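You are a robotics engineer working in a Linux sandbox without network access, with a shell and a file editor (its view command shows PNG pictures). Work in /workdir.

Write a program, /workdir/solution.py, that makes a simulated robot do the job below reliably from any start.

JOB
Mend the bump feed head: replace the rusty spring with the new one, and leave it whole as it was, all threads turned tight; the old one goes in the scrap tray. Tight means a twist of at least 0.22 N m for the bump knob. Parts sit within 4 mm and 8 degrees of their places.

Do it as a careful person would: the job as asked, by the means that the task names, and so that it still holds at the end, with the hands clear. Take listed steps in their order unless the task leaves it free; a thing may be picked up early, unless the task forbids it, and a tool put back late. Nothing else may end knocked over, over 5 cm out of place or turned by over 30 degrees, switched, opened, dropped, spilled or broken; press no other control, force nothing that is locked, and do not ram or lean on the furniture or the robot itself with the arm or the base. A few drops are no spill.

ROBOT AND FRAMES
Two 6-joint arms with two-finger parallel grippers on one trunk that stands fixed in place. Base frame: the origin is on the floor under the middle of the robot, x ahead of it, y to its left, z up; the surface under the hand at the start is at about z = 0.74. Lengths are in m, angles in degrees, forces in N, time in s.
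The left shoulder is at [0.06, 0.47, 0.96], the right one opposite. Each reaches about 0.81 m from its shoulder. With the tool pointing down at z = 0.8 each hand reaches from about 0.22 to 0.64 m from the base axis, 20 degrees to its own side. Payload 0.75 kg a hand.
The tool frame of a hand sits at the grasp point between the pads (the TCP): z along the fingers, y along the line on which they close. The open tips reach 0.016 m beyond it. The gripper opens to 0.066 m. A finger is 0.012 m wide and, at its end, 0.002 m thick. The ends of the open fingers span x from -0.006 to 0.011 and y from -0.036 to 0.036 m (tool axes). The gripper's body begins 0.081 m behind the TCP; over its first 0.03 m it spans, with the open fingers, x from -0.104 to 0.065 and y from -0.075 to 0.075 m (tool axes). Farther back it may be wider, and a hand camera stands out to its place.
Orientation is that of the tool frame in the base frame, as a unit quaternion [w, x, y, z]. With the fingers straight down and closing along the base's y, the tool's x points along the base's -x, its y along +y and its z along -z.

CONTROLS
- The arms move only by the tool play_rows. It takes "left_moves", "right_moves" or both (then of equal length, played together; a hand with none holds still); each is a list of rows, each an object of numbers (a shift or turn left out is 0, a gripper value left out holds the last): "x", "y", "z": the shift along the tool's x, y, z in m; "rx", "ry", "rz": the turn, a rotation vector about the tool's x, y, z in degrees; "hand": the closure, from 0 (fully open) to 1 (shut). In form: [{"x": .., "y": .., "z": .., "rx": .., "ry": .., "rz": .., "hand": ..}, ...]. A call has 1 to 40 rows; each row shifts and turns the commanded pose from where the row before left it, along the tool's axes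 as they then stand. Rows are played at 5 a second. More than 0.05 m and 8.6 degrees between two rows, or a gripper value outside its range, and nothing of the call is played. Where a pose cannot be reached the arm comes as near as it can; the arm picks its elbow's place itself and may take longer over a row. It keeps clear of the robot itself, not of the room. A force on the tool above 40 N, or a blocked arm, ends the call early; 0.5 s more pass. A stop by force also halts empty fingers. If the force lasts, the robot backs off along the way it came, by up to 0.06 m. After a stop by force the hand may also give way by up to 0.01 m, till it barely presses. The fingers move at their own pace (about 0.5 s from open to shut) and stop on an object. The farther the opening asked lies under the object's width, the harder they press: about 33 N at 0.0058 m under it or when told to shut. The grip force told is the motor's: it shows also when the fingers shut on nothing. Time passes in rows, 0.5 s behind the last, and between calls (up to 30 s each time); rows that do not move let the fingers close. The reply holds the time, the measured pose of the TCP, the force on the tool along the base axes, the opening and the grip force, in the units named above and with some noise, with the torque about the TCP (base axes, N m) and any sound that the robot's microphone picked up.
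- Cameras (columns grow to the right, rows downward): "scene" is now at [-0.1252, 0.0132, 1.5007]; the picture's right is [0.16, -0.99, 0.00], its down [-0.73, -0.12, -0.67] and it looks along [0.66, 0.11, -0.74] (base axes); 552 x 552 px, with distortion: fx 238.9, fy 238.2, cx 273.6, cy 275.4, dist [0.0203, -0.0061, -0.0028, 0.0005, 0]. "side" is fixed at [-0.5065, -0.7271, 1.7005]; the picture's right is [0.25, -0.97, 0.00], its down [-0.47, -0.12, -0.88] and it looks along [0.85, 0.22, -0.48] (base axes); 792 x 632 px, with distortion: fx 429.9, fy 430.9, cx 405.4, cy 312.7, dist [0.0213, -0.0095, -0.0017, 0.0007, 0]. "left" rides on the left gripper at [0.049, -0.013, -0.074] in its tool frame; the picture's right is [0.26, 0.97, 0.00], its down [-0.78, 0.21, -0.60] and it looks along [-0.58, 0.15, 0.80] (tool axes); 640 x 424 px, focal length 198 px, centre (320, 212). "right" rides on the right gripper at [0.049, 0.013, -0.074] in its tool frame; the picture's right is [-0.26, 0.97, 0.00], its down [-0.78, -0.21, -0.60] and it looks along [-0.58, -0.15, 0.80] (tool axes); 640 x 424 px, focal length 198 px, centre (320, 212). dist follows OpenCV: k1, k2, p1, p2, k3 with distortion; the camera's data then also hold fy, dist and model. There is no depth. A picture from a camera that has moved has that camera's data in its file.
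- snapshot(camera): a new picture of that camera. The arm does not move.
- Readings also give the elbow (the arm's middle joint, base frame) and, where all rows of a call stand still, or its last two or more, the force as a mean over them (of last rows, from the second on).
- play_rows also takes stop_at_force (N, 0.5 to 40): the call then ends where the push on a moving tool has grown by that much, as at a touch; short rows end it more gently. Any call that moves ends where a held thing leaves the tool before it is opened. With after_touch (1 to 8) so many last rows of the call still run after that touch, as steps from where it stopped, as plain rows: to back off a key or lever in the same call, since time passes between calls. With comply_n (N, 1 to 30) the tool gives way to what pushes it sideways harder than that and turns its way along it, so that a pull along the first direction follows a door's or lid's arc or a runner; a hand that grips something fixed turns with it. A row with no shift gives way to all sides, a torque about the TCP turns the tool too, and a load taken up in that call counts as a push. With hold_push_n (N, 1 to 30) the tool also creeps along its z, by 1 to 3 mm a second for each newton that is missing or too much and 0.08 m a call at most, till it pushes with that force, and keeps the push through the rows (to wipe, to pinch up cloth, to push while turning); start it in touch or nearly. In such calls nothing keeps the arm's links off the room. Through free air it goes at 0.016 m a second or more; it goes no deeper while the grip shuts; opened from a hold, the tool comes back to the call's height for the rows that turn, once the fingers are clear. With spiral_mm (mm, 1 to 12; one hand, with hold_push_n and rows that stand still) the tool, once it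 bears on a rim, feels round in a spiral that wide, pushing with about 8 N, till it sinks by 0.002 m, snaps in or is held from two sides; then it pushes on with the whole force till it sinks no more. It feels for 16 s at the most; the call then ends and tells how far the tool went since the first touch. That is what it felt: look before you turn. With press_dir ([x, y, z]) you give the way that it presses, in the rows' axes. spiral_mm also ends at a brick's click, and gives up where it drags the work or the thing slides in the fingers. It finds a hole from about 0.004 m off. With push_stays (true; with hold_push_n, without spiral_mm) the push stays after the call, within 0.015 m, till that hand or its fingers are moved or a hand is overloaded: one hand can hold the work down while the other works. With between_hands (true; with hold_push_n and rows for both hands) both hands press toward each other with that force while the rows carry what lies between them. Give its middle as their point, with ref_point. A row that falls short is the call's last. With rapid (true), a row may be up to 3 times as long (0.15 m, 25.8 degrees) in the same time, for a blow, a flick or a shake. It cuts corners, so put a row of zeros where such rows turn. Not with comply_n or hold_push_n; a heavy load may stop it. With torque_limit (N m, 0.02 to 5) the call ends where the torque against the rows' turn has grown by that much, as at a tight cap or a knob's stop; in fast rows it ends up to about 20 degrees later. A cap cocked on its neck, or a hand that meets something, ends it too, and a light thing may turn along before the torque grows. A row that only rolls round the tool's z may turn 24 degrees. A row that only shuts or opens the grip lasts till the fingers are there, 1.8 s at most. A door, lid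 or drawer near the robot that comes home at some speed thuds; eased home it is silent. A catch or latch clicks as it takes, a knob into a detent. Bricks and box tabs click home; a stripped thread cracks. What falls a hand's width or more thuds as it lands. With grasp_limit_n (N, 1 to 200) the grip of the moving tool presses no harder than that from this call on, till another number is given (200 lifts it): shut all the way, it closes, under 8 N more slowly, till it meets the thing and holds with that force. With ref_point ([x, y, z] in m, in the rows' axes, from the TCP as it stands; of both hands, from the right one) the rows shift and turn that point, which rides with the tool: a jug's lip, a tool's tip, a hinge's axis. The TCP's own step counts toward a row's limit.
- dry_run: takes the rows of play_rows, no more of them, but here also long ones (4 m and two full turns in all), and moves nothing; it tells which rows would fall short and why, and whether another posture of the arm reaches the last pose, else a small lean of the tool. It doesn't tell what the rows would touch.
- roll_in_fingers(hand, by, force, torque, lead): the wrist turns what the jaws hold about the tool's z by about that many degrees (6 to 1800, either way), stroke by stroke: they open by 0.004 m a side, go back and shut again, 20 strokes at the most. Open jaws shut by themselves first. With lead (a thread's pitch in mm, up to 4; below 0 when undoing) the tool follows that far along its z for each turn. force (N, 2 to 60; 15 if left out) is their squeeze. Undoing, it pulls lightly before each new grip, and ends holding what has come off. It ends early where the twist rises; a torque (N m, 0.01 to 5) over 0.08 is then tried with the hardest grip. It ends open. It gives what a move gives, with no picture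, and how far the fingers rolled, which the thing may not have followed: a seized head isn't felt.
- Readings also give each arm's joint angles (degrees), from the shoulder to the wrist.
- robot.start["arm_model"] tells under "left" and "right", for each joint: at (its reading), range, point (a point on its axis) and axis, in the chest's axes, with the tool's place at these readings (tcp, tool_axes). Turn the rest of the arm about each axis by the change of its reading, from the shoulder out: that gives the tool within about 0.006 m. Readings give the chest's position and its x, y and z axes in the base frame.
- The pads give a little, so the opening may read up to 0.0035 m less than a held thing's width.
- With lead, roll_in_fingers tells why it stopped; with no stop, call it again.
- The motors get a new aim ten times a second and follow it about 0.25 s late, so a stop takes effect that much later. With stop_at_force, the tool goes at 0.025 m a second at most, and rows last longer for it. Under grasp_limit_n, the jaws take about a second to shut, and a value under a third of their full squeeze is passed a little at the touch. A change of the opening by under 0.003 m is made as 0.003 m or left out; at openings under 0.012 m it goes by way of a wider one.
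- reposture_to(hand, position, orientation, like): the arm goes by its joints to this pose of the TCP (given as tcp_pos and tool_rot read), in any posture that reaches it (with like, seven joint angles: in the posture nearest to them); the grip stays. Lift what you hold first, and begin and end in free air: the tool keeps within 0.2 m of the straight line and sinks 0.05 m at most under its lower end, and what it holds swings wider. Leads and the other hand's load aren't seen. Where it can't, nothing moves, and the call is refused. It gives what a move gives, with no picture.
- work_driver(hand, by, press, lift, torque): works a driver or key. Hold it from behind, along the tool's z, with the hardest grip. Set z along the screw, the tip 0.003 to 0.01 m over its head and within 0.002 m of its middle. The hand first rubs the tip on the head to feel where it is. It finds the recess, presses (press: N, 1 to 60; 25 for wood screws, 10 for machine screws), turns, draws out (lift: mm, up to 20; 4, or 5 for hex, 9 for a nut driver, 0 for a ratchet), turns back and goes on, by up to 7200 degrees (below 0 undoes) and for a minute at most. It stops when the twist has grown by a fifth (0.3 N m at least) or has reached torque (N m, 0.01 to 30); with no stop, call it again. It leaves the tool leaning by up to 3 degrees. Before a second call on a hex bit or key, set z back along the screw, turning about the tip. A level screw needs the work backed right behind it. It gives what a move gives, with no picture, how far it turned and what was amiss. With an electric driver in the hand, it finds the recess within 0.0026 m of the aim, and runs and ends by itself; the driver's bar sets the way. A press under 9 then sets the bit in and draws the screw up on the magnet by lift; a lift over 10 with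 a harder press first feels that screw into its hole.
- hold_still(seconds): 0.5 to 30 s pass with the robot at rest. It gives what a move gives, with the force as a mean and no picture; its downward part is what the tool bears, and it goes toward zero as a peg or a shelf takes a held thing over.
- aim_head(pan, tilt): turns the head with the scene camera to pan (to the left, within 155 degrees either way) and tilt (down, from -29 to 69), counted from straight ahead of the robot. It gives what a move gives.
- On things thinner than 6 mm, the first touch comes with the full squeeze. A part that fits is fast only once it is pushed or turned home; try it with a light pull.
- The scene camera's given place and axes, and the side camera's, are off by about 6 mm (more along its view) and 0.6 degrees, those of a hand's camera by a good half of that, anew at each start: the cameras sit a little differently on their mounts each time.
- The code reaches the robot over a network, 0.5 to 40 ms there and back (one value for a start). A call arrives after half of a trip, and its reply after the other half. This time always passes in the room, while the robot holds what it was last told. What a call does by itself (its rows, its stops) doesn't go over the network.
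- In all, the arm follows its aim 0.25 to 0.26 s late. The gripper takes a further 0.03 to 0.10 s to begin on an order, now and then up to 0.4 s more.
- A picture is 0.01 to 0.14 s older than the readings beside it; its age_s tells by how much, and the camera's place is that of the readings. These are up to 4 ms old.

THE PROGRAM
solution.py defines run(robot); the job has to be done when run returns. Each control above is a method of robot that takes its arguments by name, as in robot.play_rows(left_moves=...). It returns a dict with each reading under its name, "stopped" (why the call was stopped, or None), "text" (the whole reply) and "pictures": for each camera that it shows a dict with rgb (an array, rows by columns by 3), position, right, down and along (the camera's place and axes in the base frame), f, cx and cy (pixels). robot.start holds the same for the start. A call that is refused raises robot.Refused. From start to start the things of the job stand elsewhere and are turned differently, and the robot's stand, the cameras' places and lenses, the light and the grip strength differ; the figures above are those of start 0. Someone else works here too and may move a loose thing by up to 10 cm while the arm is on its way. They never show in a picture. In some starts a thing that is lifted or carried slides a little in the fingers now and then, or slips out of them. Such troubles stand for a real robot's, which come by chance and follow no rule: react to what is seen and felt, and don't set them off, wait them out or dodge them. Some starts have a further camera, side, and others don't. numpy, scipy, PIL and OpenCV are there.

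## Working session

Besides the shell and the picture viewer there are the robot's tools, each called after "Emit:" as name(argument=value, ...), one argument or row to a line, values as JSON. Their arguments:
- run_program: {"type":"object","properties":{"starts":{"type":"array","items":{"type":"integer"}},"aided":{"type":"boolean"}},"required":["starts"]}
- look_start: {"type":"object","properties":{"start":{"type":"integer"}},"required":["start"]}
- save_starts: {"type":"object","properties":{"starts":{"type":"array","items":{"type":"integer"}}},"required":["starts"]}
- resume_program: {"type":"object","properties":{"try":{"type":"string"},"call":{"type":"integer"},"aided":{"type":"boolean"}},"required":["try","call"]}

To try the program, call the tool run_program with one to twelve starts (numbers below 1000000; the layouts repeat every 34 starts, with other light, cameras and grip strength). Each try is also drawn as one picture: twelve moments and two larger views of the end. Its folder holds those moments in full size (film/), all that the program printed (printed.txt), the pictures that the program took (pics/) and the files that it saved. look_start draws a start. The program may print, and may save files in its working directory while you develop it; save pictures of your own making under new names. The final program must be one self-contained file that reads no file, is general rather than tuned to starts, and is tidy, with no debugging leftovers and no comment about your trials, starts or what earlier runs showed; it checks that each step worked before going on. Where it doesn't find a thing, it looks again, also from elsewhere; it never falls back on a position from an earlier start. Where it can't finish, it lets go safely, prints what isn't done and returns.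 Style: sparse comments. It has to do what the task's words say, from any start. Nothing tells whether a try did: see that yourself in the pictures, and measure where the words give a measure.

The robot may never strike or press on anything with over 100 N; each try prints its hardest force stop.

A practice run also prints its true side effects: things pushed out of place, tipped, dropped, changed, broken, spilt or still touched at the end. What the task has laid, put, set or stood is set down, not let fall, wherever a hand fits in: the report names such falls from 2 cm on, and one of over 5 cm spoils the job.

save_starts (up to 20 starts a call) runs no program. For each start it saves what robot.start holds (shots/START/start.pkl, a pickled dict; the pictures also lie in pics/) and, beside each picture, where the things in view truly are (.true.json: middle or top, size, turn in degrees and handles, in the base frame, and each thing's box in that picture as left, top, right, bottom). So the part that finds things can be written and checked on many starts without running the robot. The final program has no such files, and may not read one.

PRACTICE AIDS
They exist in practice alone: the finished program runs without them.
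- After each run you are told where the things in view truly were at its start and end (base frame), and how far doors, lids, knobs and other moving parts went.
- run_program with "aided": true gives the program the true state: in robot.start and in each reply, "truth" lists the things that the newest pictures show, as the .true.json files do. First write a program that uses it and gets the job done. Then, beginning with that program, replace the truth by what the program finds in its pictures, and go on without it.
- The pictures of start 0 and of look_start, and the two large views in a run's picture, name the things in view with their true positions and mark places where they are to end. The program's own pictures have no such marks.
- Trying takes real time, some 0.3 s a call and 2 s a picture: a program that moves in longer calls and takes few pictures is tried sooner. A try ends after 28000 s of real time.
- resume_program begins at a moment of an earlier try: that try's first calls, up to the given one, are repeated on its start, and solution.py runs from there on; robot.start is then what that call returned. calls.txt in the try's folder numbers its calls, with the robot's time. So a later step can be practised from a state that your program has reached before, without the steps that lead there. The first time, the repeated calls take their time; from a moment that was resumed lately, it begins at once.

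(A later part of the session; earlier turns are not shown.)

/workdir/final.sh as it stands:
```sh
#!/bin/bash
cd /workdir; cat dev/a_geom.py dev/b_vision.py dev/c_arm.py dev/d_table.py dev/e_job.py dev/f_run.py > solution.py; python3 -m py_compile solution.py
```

```bash
cd /workdir; cat dev/b_vision.py dev/d_table.py
```

```text
# Turned parts: (radius, height) corners in mm. A third number says which outlines show in a
# picture: RIM for the circle at that corner, SIDE for the flank that follows it.
RIM, SIDE = 1, 2
BOTH = RIM | SIDE
PROFILES = {
    'housing': [(0, 30), (49.8, 30, BOTH), (49.8, 55), (54.2, 55), (54.2, 57.7, RIM), (49.7, 57.7), (49.7, 65.6, RIM),
                (46, 64, RIM), (46, 34, RIM), (7.5, 34, SIDE), (7.5, 85.9, RIM), (3.9, 89.5, SIDE), (3.9, 101.4, RIM),
                (0, 101.4)],
    'spring': [(9.8, 0, RIM), (11.7, 0, BOTH), (11.7, 25.8, RIM), (9.8, 25.8, RIM), (9.8, 0)],
    'ring': [(8.1, 0, RIM), (15.1, 0, BOTH), (15.1, 8.8, RIM), (8.1, 8.8, RIM), (8.1, 0)],
    'spool': [(16, 0), (41, 0, RIM), (41, 2), (37, 2), (37, 22), (41, 22), (41, 24, RIM), (19.5, 24, BOTH),
              (19.5, 49.4, RIM), (8, 49.4, RIM), (8, 29), (16, 29), (16, 0)],
    'cover': [(54.5, 0, BOTH), (54.5, 11.3, RIM), (26.45, 11.3, BOTH), (26.45, 27, RIM), (20.7, 27, RIM), (20.7, 9)],
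    'knob': [(0, 0), (23, 0, BOTH), (23, 15.6, RIM), (15, 20.5), (0, 23)],
}
PROFILES['old spring'] = PROFILES['spring']
PLATE = np.array([55.0, 60.0, 5.5])
BOLT = np.array([45.0, 50.0, 9.5])
STUD = 101.4
# For each part, in mm: the height of its foot in the head, of the TCP over its foot, and its width there.
SEAT = {'housing': 0, 'old spring': 34, 'spring': 34, 'ring': 60, 'spool': 40, 'cover': 58.3, 'knob': 89}
GRIP = {'old spring': 27, 'spring': 27, 'ring': 17, 'spool': 45, 'cover': 30, 'knob': 18.5}
WIDTH = {'old spring': 24, 'spring': 24, 'ring': 30, 'spool': 39, 'cover': 53, 'knob': 46}

# One finger in mm (tool x, distance from the pad, tool z).
FINGER_EDGES = [((8.6, 1.4, 16), (14.4, 14.9, -14), 20), ((7.2, 0.2, 16), (0.2, 0.2, 16), 8),
                ((-1.2, 0.2, 16), (-18.7, 4.8, -34), 24)]
FINGER_HULLS = [[(8.6, 0, 16), (8.6, 1.4, 16), (-1.2, 0.2, 16), (-29, 7.5, -64), (-29, 40, -64), (18, 23, -32),
                 (18, 0, -32), (18, 0, -64), (18, 40, -64)],
                [(17, 0, -24), (17, 24, -24), (25, 0, -31), (25, 27, -31), (31, 0, -42), (31, 32, -42), (33, 0, -64),
                 (33, 40, -64), (0, 40, -64)]]


def finger_points(points, gap, side):
    P = np.array(points, float) * MM
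    P[..., 1] = side * (P[..., 1] + gap / 2)
    return P


def ring_of(radius, z, count, centre=(0, 0)):
    a = np.arange(count) * 2 * np.pi / count
    tangents = np.c_[-np.sin(a), np.cos(a), 0 * a]
    return np.c_[centre[0] + radius * np.cos(a), centre[1] + radius * np.sin(a), 0 * a + z], tangents


def line_of(a, b, count):
    s = (np.arange(count)[:, None] + 1.0) / (count + 1)
    return np.add(a, s * np.subtract(b, a)), np.tile(np.subtract(b, a), (count, 1))


def outline(name, eye):
    """Points and tangents (mm, in the part's frame) of the edges that show from eye."""
    pieces, profile = [], PROFILES[name]
    towards, distance = np.arctan2(eye[1], eye[0]), np.hypot(eye[0], eye[1])
    for (r, z, *shows), (r1, z1, *_) in zip(profile, profile[1:] + profile[:1]):
        if shows and shows[0] & RIM:
            pieces.append(ring_of(r, z, int(20 + 1.4 * r)))
        if shows and shows[0] & SIDE and distance > r + 3:
            for a in towards + np.array([-1, 1]) * np.arccos(r / distance):
                c, s = np.cos(a), np.sin(a)
                pieces.append(line_of((r * c, r * s, z), (r1 * c, r1 * s, z1), int(2 + abs(z1 - z) / 3)))
    if name == 'housing':
        corners = np.array([(1, 1), (-1, 1), (-1, -1), (1, -1)])
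        for a, b in zip(corners, np.roll(corners, -1, 0)):
            out = (a + b) / 2
            z = 0 if out @ eye[:2] > abs(out) @ PLATE[:2] else PLATE[2]
            pieces.append(line_of(np.r_[a * PLATE[:2], z], np.r_[b * PLATE[:2], z], 30))
            pieces.append(ring_of(4.1, BOLT[2], 12, a * BOLT[:2]))
    return tuple(np.vstack(part) for part in zip(*pieces))


def first_hit(name, eye, rays):
    """How far along each ray from eye (mm, in the part's frame) the part is met."""
    hit, profile = np.full(len(rays), np.inf), PROFILES[name]
    (ex, ey, ez), (dx, dy, dz) = eye, rays.T
    with np.errstate(all='ignore'):
        for (r0, z0, *_), (r1, z1, *_) in zip(profile, profile[1:]):
            if z0 == z1:
                t = (z0 - ez) / dz
                r = np.hypot(ex + t * dx, ey + t * dy)
                found = [(t, (r >= min(r0, r1)) & (r <= max(r0, r1)))]
            else:
                k = (r1 - r0) / (z1 - z0)
                e = r0 + k * (ez - z0)
                a, b = dx * dx + dy * dy - (k * dz) ** 2, ex * dx + ey * dy - e * k * dz
                root = np.sqrt(b * b - a * (ex * ex + ey * ey - e * e))
                found = [(t, abs(ez + t * dz - (z0 + z1) / 2) <= abs(z1 - z0) / 2)
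                         for t in ((-b - root) / a, (-b + root) / a)]
            for t, inside in found:
                hit = np.where(inside & (t > 0) & (t < hit), t, hit)
    return hit


class Picture:
    def __init__(self, shot):
        self.rgb, self.f = shot['rgb'], shot['f']
        self.centre = np.array([shot['cx'], shot['cy']]) - 0.5
        u, _, vt = np.linalg.svd(np.array([shot['right'], shot['down'], shot['along']]).T)
        self.given = self.pose = frame(shot['position'], u @ vt)
        self.log = np.log(cv2.GaussianBlur(self.rgb.astype(np.float32), (0, 0), 0.6) + 25)
        self.hidden = np.zeros(self.rgb.shape[:2], np.uint8)

    def project(self, points, pose=None):
        Q = apply(inverse(self.pose if pose is None else pose), points)
        return Q[..., :2] / np.maximum(Q[..., 2:], 3 * MM) * self.f + self.centre

    def shows(self, pixels):
        ok = ((pixels > 4) & (pixels < np.array(self.hidden.shape[::-1]) - 5)).all(-1)
        u, v = pixels[ok].round().astype(int).T
        ok[ok] = self.hidden[v, u] == 0
        return ok

    def hide_fingers(self, mount, gap):
        for side in (-1, 1):
            for hull in FINGER_HULLS:
                pixels = self.project(finger_points(hull, gap, side), mount)
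                cv2.fillConvexPoly(self.hidden, cv2.convexHull(pixels.round().astype(np.int32)), 1)
        self.hidden = cv2.dilate(self.hidden, np.ones((7, 7), np.uint8))

    def normals(self, points, tangents):
        t = self.project(points + 1e-5 * tangents / norm(tangents, axis=1)[:, None]) - self.project(points)
        return t[:, ::-1] * [1, -1] / (norm(t, axis=1)[:, None] + 1e-15)

    def edges(self, parts, others=()):
        """Visible edge points of the parts, given as (name, pose), with their picture normals."""
        eye, found = self.pose[:3, 3], []
        for name, T in parts:
            P, tangents = outline(name, apply(inverse(T), eye) / MM)
            found.append((apply(T, P * MM), tangents @ T[:3, :3].T))
        P, tangents = (np.vstack(part) for part in zip(*found))
        ok = self.shows(self.project(P)) & ((P - eye) @ self.pose[:3, 2] > 10 * MM)
        for name, T in [*parts, *others]:
            rays = (P - eye) @ T[:3, :3] / MM
            ok &= first_hit(name, apply(inverse(T), eye) / MM, rays) > 1 - 1.5 / norm(rays, axis=1)
        return P[ok], self.normals(P[ok], tangents[ok])

    def contrast(self, pixels, normals, reach, step):
        """Offsets along the normals, and the strength of the edge at each."""
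        s, k = np.arange(-reach - 1, reach + 1.01, step), round(1 / step)
        along = np.array([-1.2, 0, 1.2])[:, None] * (normals[:, ::-1] * [1, -1])[:, None, None]
        grid = (pixels[:, None, None] + s[:, None, None] * normals[:, None, None] + along).astype(np.float32)
        colours = cv2.remap(self.log, grid.reshape(len(pixels), -1, 2), None, cv2.INTER_LINEAR,
                            borderMode=cv2.BORDER_REPLICATE).reshape(len(pixels), len(s), 3, 3).mean(2)
        return s[k:-k], norm(colours[:, 2 * k:] - colours[:, :-2 * k], axis=2)

    def nearest_edges(self, pixels, normals, sigma):
        s, g = self.contrast(pixels, normals, max(3, int(2.5 * sigma + 1)), 0.5)
        peak = (g[:, 1:-1] > g[:, :-2]) & (g[:, 1:-1] >= g[:, 2:])
        score = peak * (g ** 2.3 / (g ** 2 + 0.15 ** 2) * np.exp(-0.5 * (s / sigma) ** 2))[:, 1:-1]
        i, j = np.arange(len(g)), score.argmax(1) + 1
        a, b, c = g[i, j - 1], g[i, j], g[i, j + 1]
        offset = s[j] + np.clip(0.25 * (a - c) / np.minimum(a - 2 * b + c, -1e-6), -0.5, 0.5)
        return pixels + offset[:, None] * normals, peak[i, j - 1] * b ** 2 / (b ** 2 + 0.15 ** 2)


class Fit:
    """Moves the camera by a twist x about a point, with prior covariance cov, till the edges match."""

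    def __init__(self, pic, edges, about, cov, search=0):
        self.pic, self.start, self.about, self.prior = pic, pic.pose, about, np.linalg.inv(cov)
        self.x, self.cov, self.quality, self.count = np.zeros(6), cov, 0.0, 0
        for sigma in ([None, 6, 4, 3, 2] if search > 20 else [None] if search else [3, 2]) + [1.5, 1.2, 1, 1]:
            pic.pose = twisted(self.start, self.x, about)
            self.points, self.normals = edges()
            if len(self.points) < 12:
                self.x, self.cov, self.quality, self.count = np.zeros(6), cov, 0.0, 0
                break
            pixels = pic.project(self.points)
            if sigma is None:
                self.solve(pixels + self.best_shift(pixels, search), np.ones(len(pixels)), 1.0, 100.0)
            else:
                self.solve(*pic.nearest_edges(pixels, self.normals, sigma), sigma, sigma / 2)
        pic.pose = self.start

    def best_shift(self, pixels, reach):
        s, g = self.pic.contrast(pixels, self.normals, int(reach * 1.42 + 2), 1.0)
        g, steps = g ** 2 / (g ** 2 + 0.2 ** 2), np.arange(-reach, reach + 1)
        shifts = np.stack(np.meshgrid(steps, steps), -1).reshape(-1, 2)
        score = g[np.arange(len(g)), np.round(shifts @ self.normals.T - s[0]).astype(int)].sum(1)
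        return shifts[score.argmax()]

    def solve(self, targets, weights, sigma, scale):
        def misses(x):
            return ((self.pic.project(self.points, twisted(self.start, x, self.about)) - targets) * self.normals).sum(1)

        for _ in range(3):
            r = misses(self.x)
            J = np.array([misses(self.x + 1e-5 * e) - r for e in np.eye(6)]).T / 1e-5
            w = weights / (1 + (r / scale) ** 2) / sigma ** 2
            self.cov = np.linalg.inv(J.T @ (J * w[:, None]) + self.prior)
            self.x = self.x - self.cov @ (J.T @ (w * r) + self.prior @ self.x)
        self.hits = weights * (abs(misses(self.x)) < 0.8)
        self.quality, self.count = self.hits.mean(), len(r)

    def moved(self, T):
        """Where a part at T is, if it is the part that is off and not the camera."""
        return inverse(twisted(np.eye(4), self.x, self.about)) @ T


def fit_mount(pic, given, gap):
    """The camera's true pose in the tool frame, from the outline of the open fingers."""
    lines = [line_of(*finger_points([a, b], gap, side), n) for side in (-1, 1) for a, b, n in FINGER_EDGES]
    P, tangents = (np.vstack(part) for part in zip(*lines))
    pic.pose = given
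    pixels, normals = pic.project(P), pic.normals(P, tangents)
    s, g = pic.contrast(pixels, normals, 60, 1.0)
    shifts = np.stack(np.meshgrid(*[np.arange(-15, 16) * MM] * 3), -1).reshape(-1, 3)
    index = np.round(((pic.project(P - shifts[:, None]) - pixels) * normals).sum(2) - s[0]).astype(int)
    score, fits = (g ** 2 / (g ** 2 + 0.4 ** 2))[np.arange(len(P)), index.clip(0, len(s) - 1)].sum(1), []
    for _ in range(8):
        shift = shifts[score.argmax()]
        score[norm(shifts - shift, axis=1) < 3.5 * MM] = 0
        pic.pose = frame(given[:3, 3] + shift, given[:3, :3])
        fits.append(Fit(pic, lambda: (P, normals), pic.pose[:3, 3], spread(5, 0.6)))
    fit = max(fits, key=lambda fit: fit.quality)
    return twisted(fit.start, fit.x)



# The table is charted on a grid. Things are told from its wood by a tint: pale (grey, white or black) or red.
CELL = 2 * MM
CORNER = np.array([0.1, -0.6])
GRID = CORNER + CELL * np.stack(np.mgrid[:330, :600], -1)
PALE, RUSTY, RED = range(3)
TRAY = np.array([65.0, 50.0, 22.0])
# Radius, and height of the widest part, in mm.
LOOKS = {'spring': (12, 18, PALE), 'old spring': (12, 13, RUSTY), 'ring': (15, 7, PALE), 'spool': (41, 22, PALE),
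         'cover': (54, 11, RED), 'knob': (23, 12, PALE), 'tray': (0, 18, PALE)}


def box(half, top):
    return np.array([(i * half[0], j * half[1], z) for i, j in ((1, 1), (-1, 1), (-1, -1), (1, -1)) for z in (0, top)])


def blocks(name):
    """Convex pieces (points in mm) that together enclose a thing."""
    if name == 'tray':
        return [box(TRAY + 2, TRAY[2])]
    profile = [corner[:2] for corner in PROFILES[name]]
    pieces = [np.vstack([ring_of(r0 + 2, z0, 16)[0], ring_of(r1 + 2, z1, 16)[0]])
              for (r0, z0), (r1, z1) in zip(profile, profile[1:]) if z0 != z1]
    return pieces + [box(PLATE + 2, BOLT[2]), box((35, 35), 30)] * (name == 'housing')


def fill(image, pixels, value):
    cv2.fillConvexPoly(image, cv2.convexHull(pixels.clip(-9999, 9999).round().astype(np.int32)), value)


def cells(points):
    return (points[..., :2] - CORNER) / CELL


def plan_view(pic, height, things=()):
    """A picture laid out on a level plane: the tints of each cell, and how well it is seen."""
    hidden = pic.hidden.copy()
    for name, T in things:
        for block in blocks(name):
            fill(hidden, pic.project(apply(T, block * MM)), 1)
    points = np.dstack([GRID, np.full(GRID.shape[:2], TABLE + height * MM)])
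    pixels, rays = pic.project(points).astype(np.float32), pic.pose[:3, 3] - points
    distance = norm(rays, axis=2)
    seen = cv2.remap(1 - hidden, pixels, None, cv2.INTER_NEAREST) * ramp(rays[..., 2] / distance, 0.35, 0.85)
    seen *= ramp(distance, 0.75, 0.3)
    r, g, b = np.log(cv2.remap(cv2.GaussianBlur(pic.rgb, (0, 0), 0.8), pixels, None, cv2.INTER_LINEAR) + 10.0).T
    blue, red = (b - r).T, ((r + b) / 2 - g).T
    wood = (seen > 0.1) & (blue < -0.3) & (red < 0.1)
    if wood.sum() < 500:
        return np.zeros((3, *seen.shape)), 0 * seen
    blue, red = blue - np.median(blue[wood]), red - np.median(red[wood])
    return np.array([ramp(blue, 0.1, 0.25), ramp(red, 0.05, 0.12), ramp(red, 0.2, 0.35)]), seen


def blend(views):
    seen = sum(weight for _, weight in views)
    return sum(tints * weight for tints, weight in views) / (seen + 1e-9), seen


def shape_score(tints, seen, tint, depth):
    """How well a shape, given as the depth (mm) of each cell inside it, is tinted and ringed by wood."""
    def mean(image, mask):
        kernel = mask.astype(np.float32) / mask.sum()
        return [cv2.filter2D(layer.astype(np.float32), -1, kernel, borderType=cv2.BORDER_CONSTANT)
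                for layer in (known * image, known)]

    known = ramp(seen, 0, 0.15)
    inside, inner_share = mean(tints[tint], depth > 0)
    outside, outer_share = mean(tints[RUSTY] if tint == RUSTY else tints.max(0), (depth < -5) & (depth > -15))
    return inside / np.maximum(inner_share, 0.6) - (outside + 0.1 * (1 - outer_share)) / np.maximum(outer_share, 0.3)


def shapes(name):
    """The outlines that a thing may have from above, by yaw."""
    radius = LOOKS[name][0] or norm(TRAY[:2])
    count = int((radius + 16) * MM / CELL)
    offsets = np.stack(np.mgrid[-count:count + 1, -count:count + 1], -1) * CELL / MM
    if name != 'tray':
        return [(0, radius - norm(offsets, axis=2))]
    return [(yaw, (TRAY[:2] - abs(offsets @ yawed(yaw)[:2, :2])).min(2)) for yaw in range(0, 180, 6)]


def candidates(name, tints, seen, near, within, least=0.15):
    """Poses on the table at which the tints match a thing, the best first."""
    options = shapes(name)
    scores = np.array([shape_score(tints, seen, LOOKS[name][2], depth) for _, depth in options])
    away = norm(GRID - near[:2], axis=2) / within
    score, found = np.where(away < 1, scores.max(0) - 0.25 * away ** 2, 0), []
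    while score.max() > least and len(found) < 6:
        i, j = np.unravel_index(score.argmax(), score.shape)
        found.append((on_table(GRID[i, j], options[scores[:, i, j].argmax()][0]), score[i, j]))
        score[norm(GRID - GRID[i, j], axis=2) < 30 * MM] = 0
    return found


def assembled(head, names=('housing', 'cover', 'knob')):
    return [(name, raised(head, SEAT[name])) for name in names]


def plate_yaw(pic, head):
    """The head, turned so that the edges of its plate match the picture best."""
    def support(T):
        points, normals = pic.edges(assembled(T)[:1], assembled(T)[1:])
        low = apply(inverse(T), points)[:, 2] < 12 * MM
        if low.sum() < 10:
            return 0
        _, g = pic.contrast(pic.project(points[low]), normals[low], 1, 0.5)
        return (g.max(1) ** 2 / (g.max(1) ** 2 + 0.2 ** 2)).sum() / (low.sum() + 20)

    return max((head @ frame(R=yawed(yaw)) for yaw in range(0, 180, 4)), key=support)


def spot_head(pic):
    """The best match for the whole head in a picture: its pose and how well it fits."""
    best = None, 0
    for T, _ in candidates('cover', *plan_view(pic, 72), pic.pose[:3, 3], 0.6):
        centre = apply(T, UP * 70 * MM)
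        fit = Fit(pic, lambda: pic.edges(assembled(T)[1:]), centre, spread([6, 6, 12], [3, 3, 0.1]), 6)
        T = plate_yaw(pic, fit.moved(T))
        for T in (T, T @ frame(R=yawed(90))):
            fit = Fit(pic, lambda: pic.edges(assembled(T)), centre, spread([3, 3, 8], 2.5))
            score = fit.quality * min(1, fit.count / 250)
            if score > best[1] and tilt(fit.moved(T)) < 12:
                best = fit.moved(T), score
    return best


class Chart:
    """How surely each cell of the table holds something other than bare wood and the known things."""

    def __init__(self):
        self.taken, self.seen = np.ones(GRID.shape[:2]), np.zeros(GRID.shape[:2])

    def add(self, tints, seen):
        self.taken += (tints.max(0) - self.taken) * seen / (0.5 * self.seen + seen + 1e-9)
        self.seen = np.minimum(self.seen + seen, 1)

    def block(self, place, radius):
        near = norm(GRID - place[:2], axis=2) < radius * MM
        self.taken[near], self.seen[near] = 1, 1

    def heights(self, things):
        """Heights in mm. What is unknown is taken to rise like a leaning board."""
        known = np.zeros(GRID.shape[:2], np.float32)
        for name, T in things:
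            for block in blocks(name):
                points, layer = apply(T, block * MM), np.zeros_like(known)
                fill(layer, cells(points)[:, ::-1], (points[:, 2].max() - TABLE) / MM)
                known = np.maximum(known, layer)
        self.taken[(cv2.dilate(known, np.ones((7, 7))) > 0) & (self.seen < 0.1)] = 0
        unknown = cv2.morphologyEx(np.uint8(self.taken > 0.45), cv2.MORPH_OPEN, np.ones((4, 4)))
        return np.maximum(known, np.minimum(unknown * 5 + 1.4 * depth_in(unknown), 270))


def depth_in(mask):
    return cv2.distanceTransform(np.pad(np.uint8(mask), 1), cv2.DIST_L2, 5)[1:-1, 1:-1] * CELL / MM


def hand_points(gap):
    """Points on the underside of the gripper, in the tool frame."""
    fingers = [(x, side * (gap / MM / 2 + y), 16 - 80 * s) for s in np.linspace(0, 1, 11) for side in (-1, 1)
               for x in (-6 - 23 * s, 2, 11 + 22 * s) for y in (0, 3 + 37 * s)]
    body = [(x, y, -81) for x in np.linspace(-104, 65, 12) for y in np.linspace(-75, 75, 11)]
    camera = [(x, y, -62) for x in (35, 50, 70) for y in (-35, -12, 12, 35)]
    return np.array(fingers + body + camera) * MM


def widened(heights):
    """The heights with a sloping skirt, so that a near miss counts too."""
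    for _ in range(6):
        heights = np.maximum(heights, cv2.dilate(heights, np.ones((3, 3))) * 0.85 - 1)
    return heights


def overlap(heights, points):
    """How far (mm) the points reach down into the things on the table; negative where they clear them."""
    i, j = np.clip(cells(points).round().astype(int), 0, np.array(heights.shape) - 1).T
    return np.where(heights[i, j] > 0, heights[i, j] - (points[:, 2] - TABLE) / MM, -99).max()
```

```bash
cd /workdir; ./final.sh; wc -l solution.py; awk 'length>120' solution.py | head; python3 -m pyflakes solution.py 2>/dev/null | head
```

```text
1451 solution.py
```

Emit:
run_program(
  starts=[88,89,90,91,92,93,94,95,96,97,98,99],
)

```text
start 88: the program ran to its end; ended at 532 s after 397 calls; force stops 0; side effects: none; picture: runs/027_start88/film.png
truly, at the start (base frame, m): new spring middle [0.478, 0.077, 0.753], turned 172.0 degrees; head cover middle [0.47, -0.07, 0.812], turned -90.0 degrees; bump knob middle [0.47, -0.07, 0.841], turned -90.0 degrees; scrap tray top [0.485, -0.201, 0.744], turned 163.0 degrees; scrap tray middle [0.485, -0.201, 0.751], turned 163.0 degrees; leaflet middle [0.72, -0.023, 0.873], turned -81.0 degrees
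truly, at the end (base frame, m): new spring middle [0.47, -0.071, 0.787], turned 132.0 degrees; wound spool middle [0.47, -0.07, 0.805], turned -90.0 degrees; head cover middle [0.47, -0.07, 0.812], turned -90.0 degrees; bump knob middle [0.47, -0.07, 0.841], turned 116.0 degrees; rusty spring middle [0.484, -0.202, 0.757], turned -102.0 degrees; scrap tray top [0.485, -0.201, 0.744], turned 163.0 degrees; hose coupler middle [0.32, 0.525, 0.765], turned -90.0 degrees; nozzle cap middle [0.395, 0.55, 0.748], turned -90.0 degrees; scrap tray middle [0.485, -0.201, 0.751], turned 163.0 degrees
The head is mended.

start 89: the program ran to its end; ended at 251 s after 183 calls; force stops 0; side effects: none; picture: runs/027_start89/film.png
truly, at the start (base frame, m): new spring middle [0.456, -0.011, 0.753], turned -20.0 degrees; head cover middle [0.42, 0.13, 0.812], turned -90.0 degrees; bump knob middle [0.42, 0.13, 0.841], turned -90.0 degrees; scrap tray top [0.344, -0.085, 0.744], turned 174.0 degrees; scrap tray middle [0.344, -0.085, 0.751], turned 174.0 degrees; leaflet middle [0.618, 0.027, 0.873], turned -87.0 degrees
truly, at the end (base frame, m): new spring middle [0.456, -0.011, 0.753], turned -20.0 degrees; head cover middle [0.42, 0.13, 0.812], turned -90.0 degrees; bump knob middle [0.42, 0.13, 0.841], turned -90.0 degrees; scrap tray top [0.344, -0.085, 0.744], turned 174.0 degrees; scrap tray middle [0.344, -0.085, 0.751], turned 174.0 degrees; hose coupler middle [0.27, 0.725, 0.765], turned -90.0 degrees; nozzle cap middle [0.345, 0.75, 0.748], turned -90.0 degrees
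Trouble in taking the cover out: the cover is not to be seen.
Not done: taking the cover out, taking the spool out, taking the ring out, taking the old spring out, scrapping the old spring, putting the spring in, putting the ring in, putting the spool in, putting the cover in, putting the knob in, checking the scrap tray.

start 90: the program ran to its end; ended at 532 s after 401 calls; force stops 0; side effects: none; picture: runs/027_start90/film.png
truly, at the start (base frame, m): new spring middle [0.458, 0.146, 0.753], turned 60.0 degrees; head cover middle [0.37, 0.08, 0.812], turned -90.0 degrees; bump knob middle [0.37, 0.08, 0.841], turned -90.0 degrees; scrap tray top [0.39, -0.17, 0.744], turned -90.0 degrees; leaflet middle [0.611, 0.122, 0.873], turned -93.0 degrees; scrap tray middle [0.39, -0.17, 0.751], turned -90.0 degrees
truly, at the end (base frame, m): new spring middle [0.371, 0.081, 0.787], turned 47.0 degrees; head cover middle [0.37, 0.08, 0.812], turned -89.0 degrees; bump knob middle [0.37, 0.08, 0.841], turned 108.0 degrees; rusty spring middle [0.393, -0.167, 0.757], turned -124.0 degrees; scrap tray top [0.39, -0.17, 0.744], turned -90.0 degrees; scrap tray middle [0.39, -0.17, 0.751], turned -90.0 degrees; hose coupler middle [0.22, 0.675, 0.765], turned -90.0 degrees; nozzle cap middle [0.295, 0.7, 0.748], turned -90.0 degrees
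The head is mended.

start 91: the program ran to its end; ended at 511 s after 388 calls; force stops 0; side effects: none; picture: runs/027_start91/film.png
truly, at the start (base frame, m): new spring middle [0.284, -0.014, 0.753], turned 144.0 degrees; head cover middle [0.37, 0.08, 0.812], turned -90.0 degrees; bump knob middle [0.37, 0.08, 0.841], turned -90.0 degrees; scrap tray top [0.39, -0.17, 0.744], turned -90.0 degrees; scrap tray middle [0.39, -0.17, 0.751], turned -90.0 degrees; leaflet middle [0.641, 0.056, 0.873], turned -93.0 degrees
truly, at the end (base frame, m): head cover middle [0.37, 0.08, 0.812], turned -87.0 degrees; bump knob middle [0.37, 0.08, 0.841], turned 128.0 degrees; rusty spring middle [0.392, -0.166, 0.757], turned -117.0 degrees; scrap tray top [0.39, -0.17, 0.744], turned -90.0 degrees; scrap tray middle [0.39, -0.17, 0.751], turned -90.0 degrees
The head is mended.

start 92: the program ran to its end; ended at 523 s after 389 calls; force stops 0; side effects: none; picture: runs/027_start92/film.png
truly, at the start (base frame, m): new spring middle [0.361, 0.075, 0.753], turned 148.0 degrees; wound spool middle [0.42, 0.18, 0.805], turned -90.0 degrees; head cover middle [0.42, 0.18, 0.812], turned -90.0 degrees; bump knob middle [0.42, 0.18, 0.841], turned -90.0 degrees; scrap tray top [0.44, -0.07, 0.744], turned -90.0 degrees; scrap tray middle [0.44, -0.07, 0.751], turned -90.0 degrees; leaflet middle [0.614, 0.294, 0.873], turned -86.0 degrees
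truly, at the end (base frame, m): head cover middle [0.42, 0.18, 0.812], turned -91.0 degrees; bump knob middle [0.42, 0.18, 0.841], turned 112.0 degrees; rusty spring middle [0.442, -0.065, 0.757], turned -124.0 degrees; scrap tray top [0.44, -0.07, 0.744], turned -90.0 degrees; leaflet middle [0.614, 0.294, 0.873], turned -86.0 degrees
The head is mended.

start 93: the program ran to its end; ended at 513 s after 379 calls; force stops 0; side effects: none; picture: runs/027_start93/film.png
truly, at the start (base frame, m): new spring middle [0.549, -0.176, 0.753], turned -135.0 degrees; head cover middle [0.495, -0.099, 0.812], turned -135.0 degrees; bump knob middle [0.495, -0.099, 0.841], turned -135.0 degrees; scrap tray top [0.352, -0.13, 0.744], turned 134.0 degrees; scrap tray middle [0.352, -0.13, 0.751], turned 134.0 degrees; leaflet middle [0.626, -0.353, 0.873], turned -141.0 degrees
truly, at the end (base frame, m): new spring middle [0.497, -0.099, 0.787], turned -65.0 degrees; wound spool middle [0.495, -0.099, 0.805], turned -134.0 degrees; head cover middle [0.495, -0.099, 0.812], turned -134.0 degrees; bump knob middle [0.495, -0.099, 0.841], turned 58.0 degrees; rusty spring middle [0.352, -0.13, 0.757], turned -125.0 degrees; scrap tray top [0.352, -0.13, 0.744], turned 134.0 degrees; scrap tray middle [0.352, -0.13, 0.751], turned 134.0 degrees; leaflet middle [0.626, -0.353, 0.873], turned -141.0 degrees
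The head is mended.

start 94: the program ran to its end; ended at 487 s after 370 calls; force stops 0; side effects: none; picture: runs/027_start94/film.png
truly, at the start (base frame, m): new spring middle [0.302, 0.173, 0.753], turned 4.0 degrees; head cover middle [0.42, 0.18, 0.812], turned -90.0 degrees; bump knob middle [0.42, 0.18, 0.841], turned -90.0 degrees; scrap tray top [0.432, 0.035, 0.744], turned -47.0 degrees; scrap tray middle [0.432, 0.035, 0.751], turned -47.0 degrees; leaflet middle [0.651, 0.149, 0.873], turned -92.0 degrees
truly, at the end (base frame, m): head cover middle [0.42, 0.18, 0.812], turned -90.0 degrees; bump knob middle [0.42, 0.18, 0.841], turned 119.0 degrees; rusty spring middle [0.435, 0.036, 0.757], turned -100.0 degrees; scrap tray top [0.432, 0.035, 0.744], turned -47.0 degrees; hose coupler middle [0.27, 0.775, 0.765], turned -90.0 degrees
The head is mended.

start 95: the program ran to its end; ended at 523 s after 388 calls; force stops 0; side effects: none; picture: runs/027_start95/film.png
truly, at the start (base frame, m): new spring middle [0.49, 0.15, 0.753], turned 130.0 degrees; head cover middle [0.42, 0.03, 0.812], turned -90.0 degrees; bump knob middle [0.42, 0.03, 0.841], turned -90.0 degrees; scrap tray top [0.44, -0.22, 0.744], turned -90.0 degrees; scrap tray middle [0.44, -0.22, 0.751], turned -90.0 degrees
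truly, at the end (base frame, m): new spring middle [0.421, 0.029, 0.787], turned 117.0 degrees; wound spool middle [0.42, 0.03, 0.805], turned -94.0 degrees; head cover middle [0.42, 0.03, 0.812], turned -89.0 degrees; bump knob middle [0.42, 0.03, 0.841], turned 123.0 degrees; rusty spring middle [0.44, -0.218, 0.757], turned -135.0 degrees; scrap tray top [0.44, -0.22, 0.744], turned -90.0 degrees; hose coupler middle [0.27, 0.625, 0.765], turned -90.0 degrees; scrap tray middle [0.44, -0.22, 0.751], turned -90.0 degrees; nozzle cap middle [0.345, 0.65, 0.748], turned -90.0 degrees
The head is mended.

start 96: the program ran to its end; ended at 605 s after 471 calls; force stops 0; side effects: none; picture: runs/027_start96/film.png
truly, at the start (base frame, m): new spring middle [0.314, 0.018, 0.753], turned -89.0 degrees; head cover middle [0.42, 0.08, 0.812], turned -90.0 degrees; bump knob middle [0.42, 0.08, 0.841], turned -90.0 degrees; scrap tray top [0.44, -0.17, 0.744], turned -90.0 degrees; scrap tray middle [0.44, -0.17, 0.751], turned -90.0 degrees; leaflet middle [0.69, 0.165, 0.873], turned -75.0 degrees
truly, at the end (base frame, m): new spring middle [0.421, 0.08, 0.787], turned -71.0 degrees; head cover middle [0.42, 0.08, 0.812], turned -90.0 degrees; bump knob middle [0.42, 0.08, 0.841], turned 116.0 degrees; rusty spring middle [0.44, -0.169, 0.757], turned -131.0 degrees; scrap tray top [0.44, -0.17, 0.744], turned -90.0 degrees; scrap tray middle [0.44, -0.17, 0.751], turned -90.0 degrees
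The head is mended.

start 97: the program ran to its end; ended at 518 s after 390 calls; force stops 0; side effects: none; picture: runs/027_start97/film.png
truly, at the start (base frame, m): new spring middle [0.35, 0.067, 0.753], turned 26.0 degrees; wound spool middle [0.37, 0.18, 0.805], turned -90.0 degrees; head cover middle [0.37, 0.18, 0.812], turned -90.0 degrees; bump knob middle [0.37, 0.18, 0.841], turned -90.0 degrees; scrap tray top [0.39, -0.07, 0.744], turned -90.0 degrees; scrap tray middle [0.39, -0.07, 0.751], turned -90.0 degrees; leaflet middle [0.606, 0.148, 0.873], turned -91.0 degrees
truly, at the end (base frame, m): new spring middle [0.371, 0.18, 0.787], turned 37.0 degrees; head cover middle [0.37, 0.18, 0.812], turned -91.0 degrees; bump knob middle [0.37, 0.18, 0.841], turned 103.0 degrees; rusty spring middle [0.395, -0.068, 0.757], turned -126.0 degrees; scrap tray top [0.39, -0.07, 0.744], turned -90.0 degrees; leaflet middle [0.606, 0.148, 0.873], turned -91.0 degrees; scrap tray middle [0.39, -0.07, 0.751], turned -90.0 degrees
The head is mended.

start 98: the program ran to its end; ended at 522 s after 398 calls; force stops 0; side effects: none; picture: runs/027_start98/film.png
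truly, at the start (base frame, m): new spring middle [0.287, 0.003, 0.753], turned 34.0 degrees; head cover middle [0.37, 0.13, 0.812], turned -90.0 degrees; bump knob middle [0.37, 0.13, 0.841], turned -90.0 degrees; scrap tray top [0.39, -0.12, 0.744], turned -90.0 degrees; scrap tray middle [0.39, -0.12, 0.751], turned -90.0 degrees; leaflet middle [0.568, 0.011, 0.873], turned -86.0 degrees
truly, at the end (base frame, m): new spring middle [0.369, 0.131, 0.787], turned 51.0 degrees; head cover middle [0.37, 0.13, 0.812], turned -90.0 degrees; bump knob middle [0.37, 0.13, 0.841], turned 121.0 degrees; rusty spring middle [0.39, -0.118, 0.757], turned -112.0 degrees; scrap tray top [0.39, -0.12, 0.744], turned -90.0 degrees; scrap tray middle [0.39, -0.12, 0.751], turned -90.0 degrees; hose coupler middle [0.22, 0.725, 0.765], turned -90.0 degrees; nozzle cap middle [0.295, 0.75, 0.748], turned -90.0 degrees
The head is mended.

start 99: the program ran to its end; ended at 530 s after 389 calls; force stops 0; side effects: none; picture: runs/027_start99/film.png
truly, at the start (base frame, m): new spring middle [0.529, 0.285, 0.753], turned -131.0 degrees; head cover middle [0.47, 0.18, 0.812], turned -90.0 degrees; bump knob middle [0.47, 0.18, 0.841], turned -90.0 degrees; scrap tray top [0.49, -0.07, 0.744], turned -90.0 degrees; scrap tray middle [0.49, -0.07, 0.751], turned -90.0 degrees; leaflet middle [0.728, 0.284, 0.873], turned -85.0 degrees
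truly, at the end (base frame, m): new spring middle [0.47, 0.18, 0.787], turned -144.0 degrees; head cover middle [0.47, 0.18, 0.812], turned -90.0 degrees; bump knob middle [0.47, 0.18, 0.841], turned 98.0 degrees; rusty spring middle [0.481, -0.065, 0.757], turned -129.0 degrees; scrap tray top [0.49, -0.07, 0.744], turned -90.0 degrees; hose coupler middle [0.32, 0.775, 0.765], turned -90.0 degrees
The head is mended.
```

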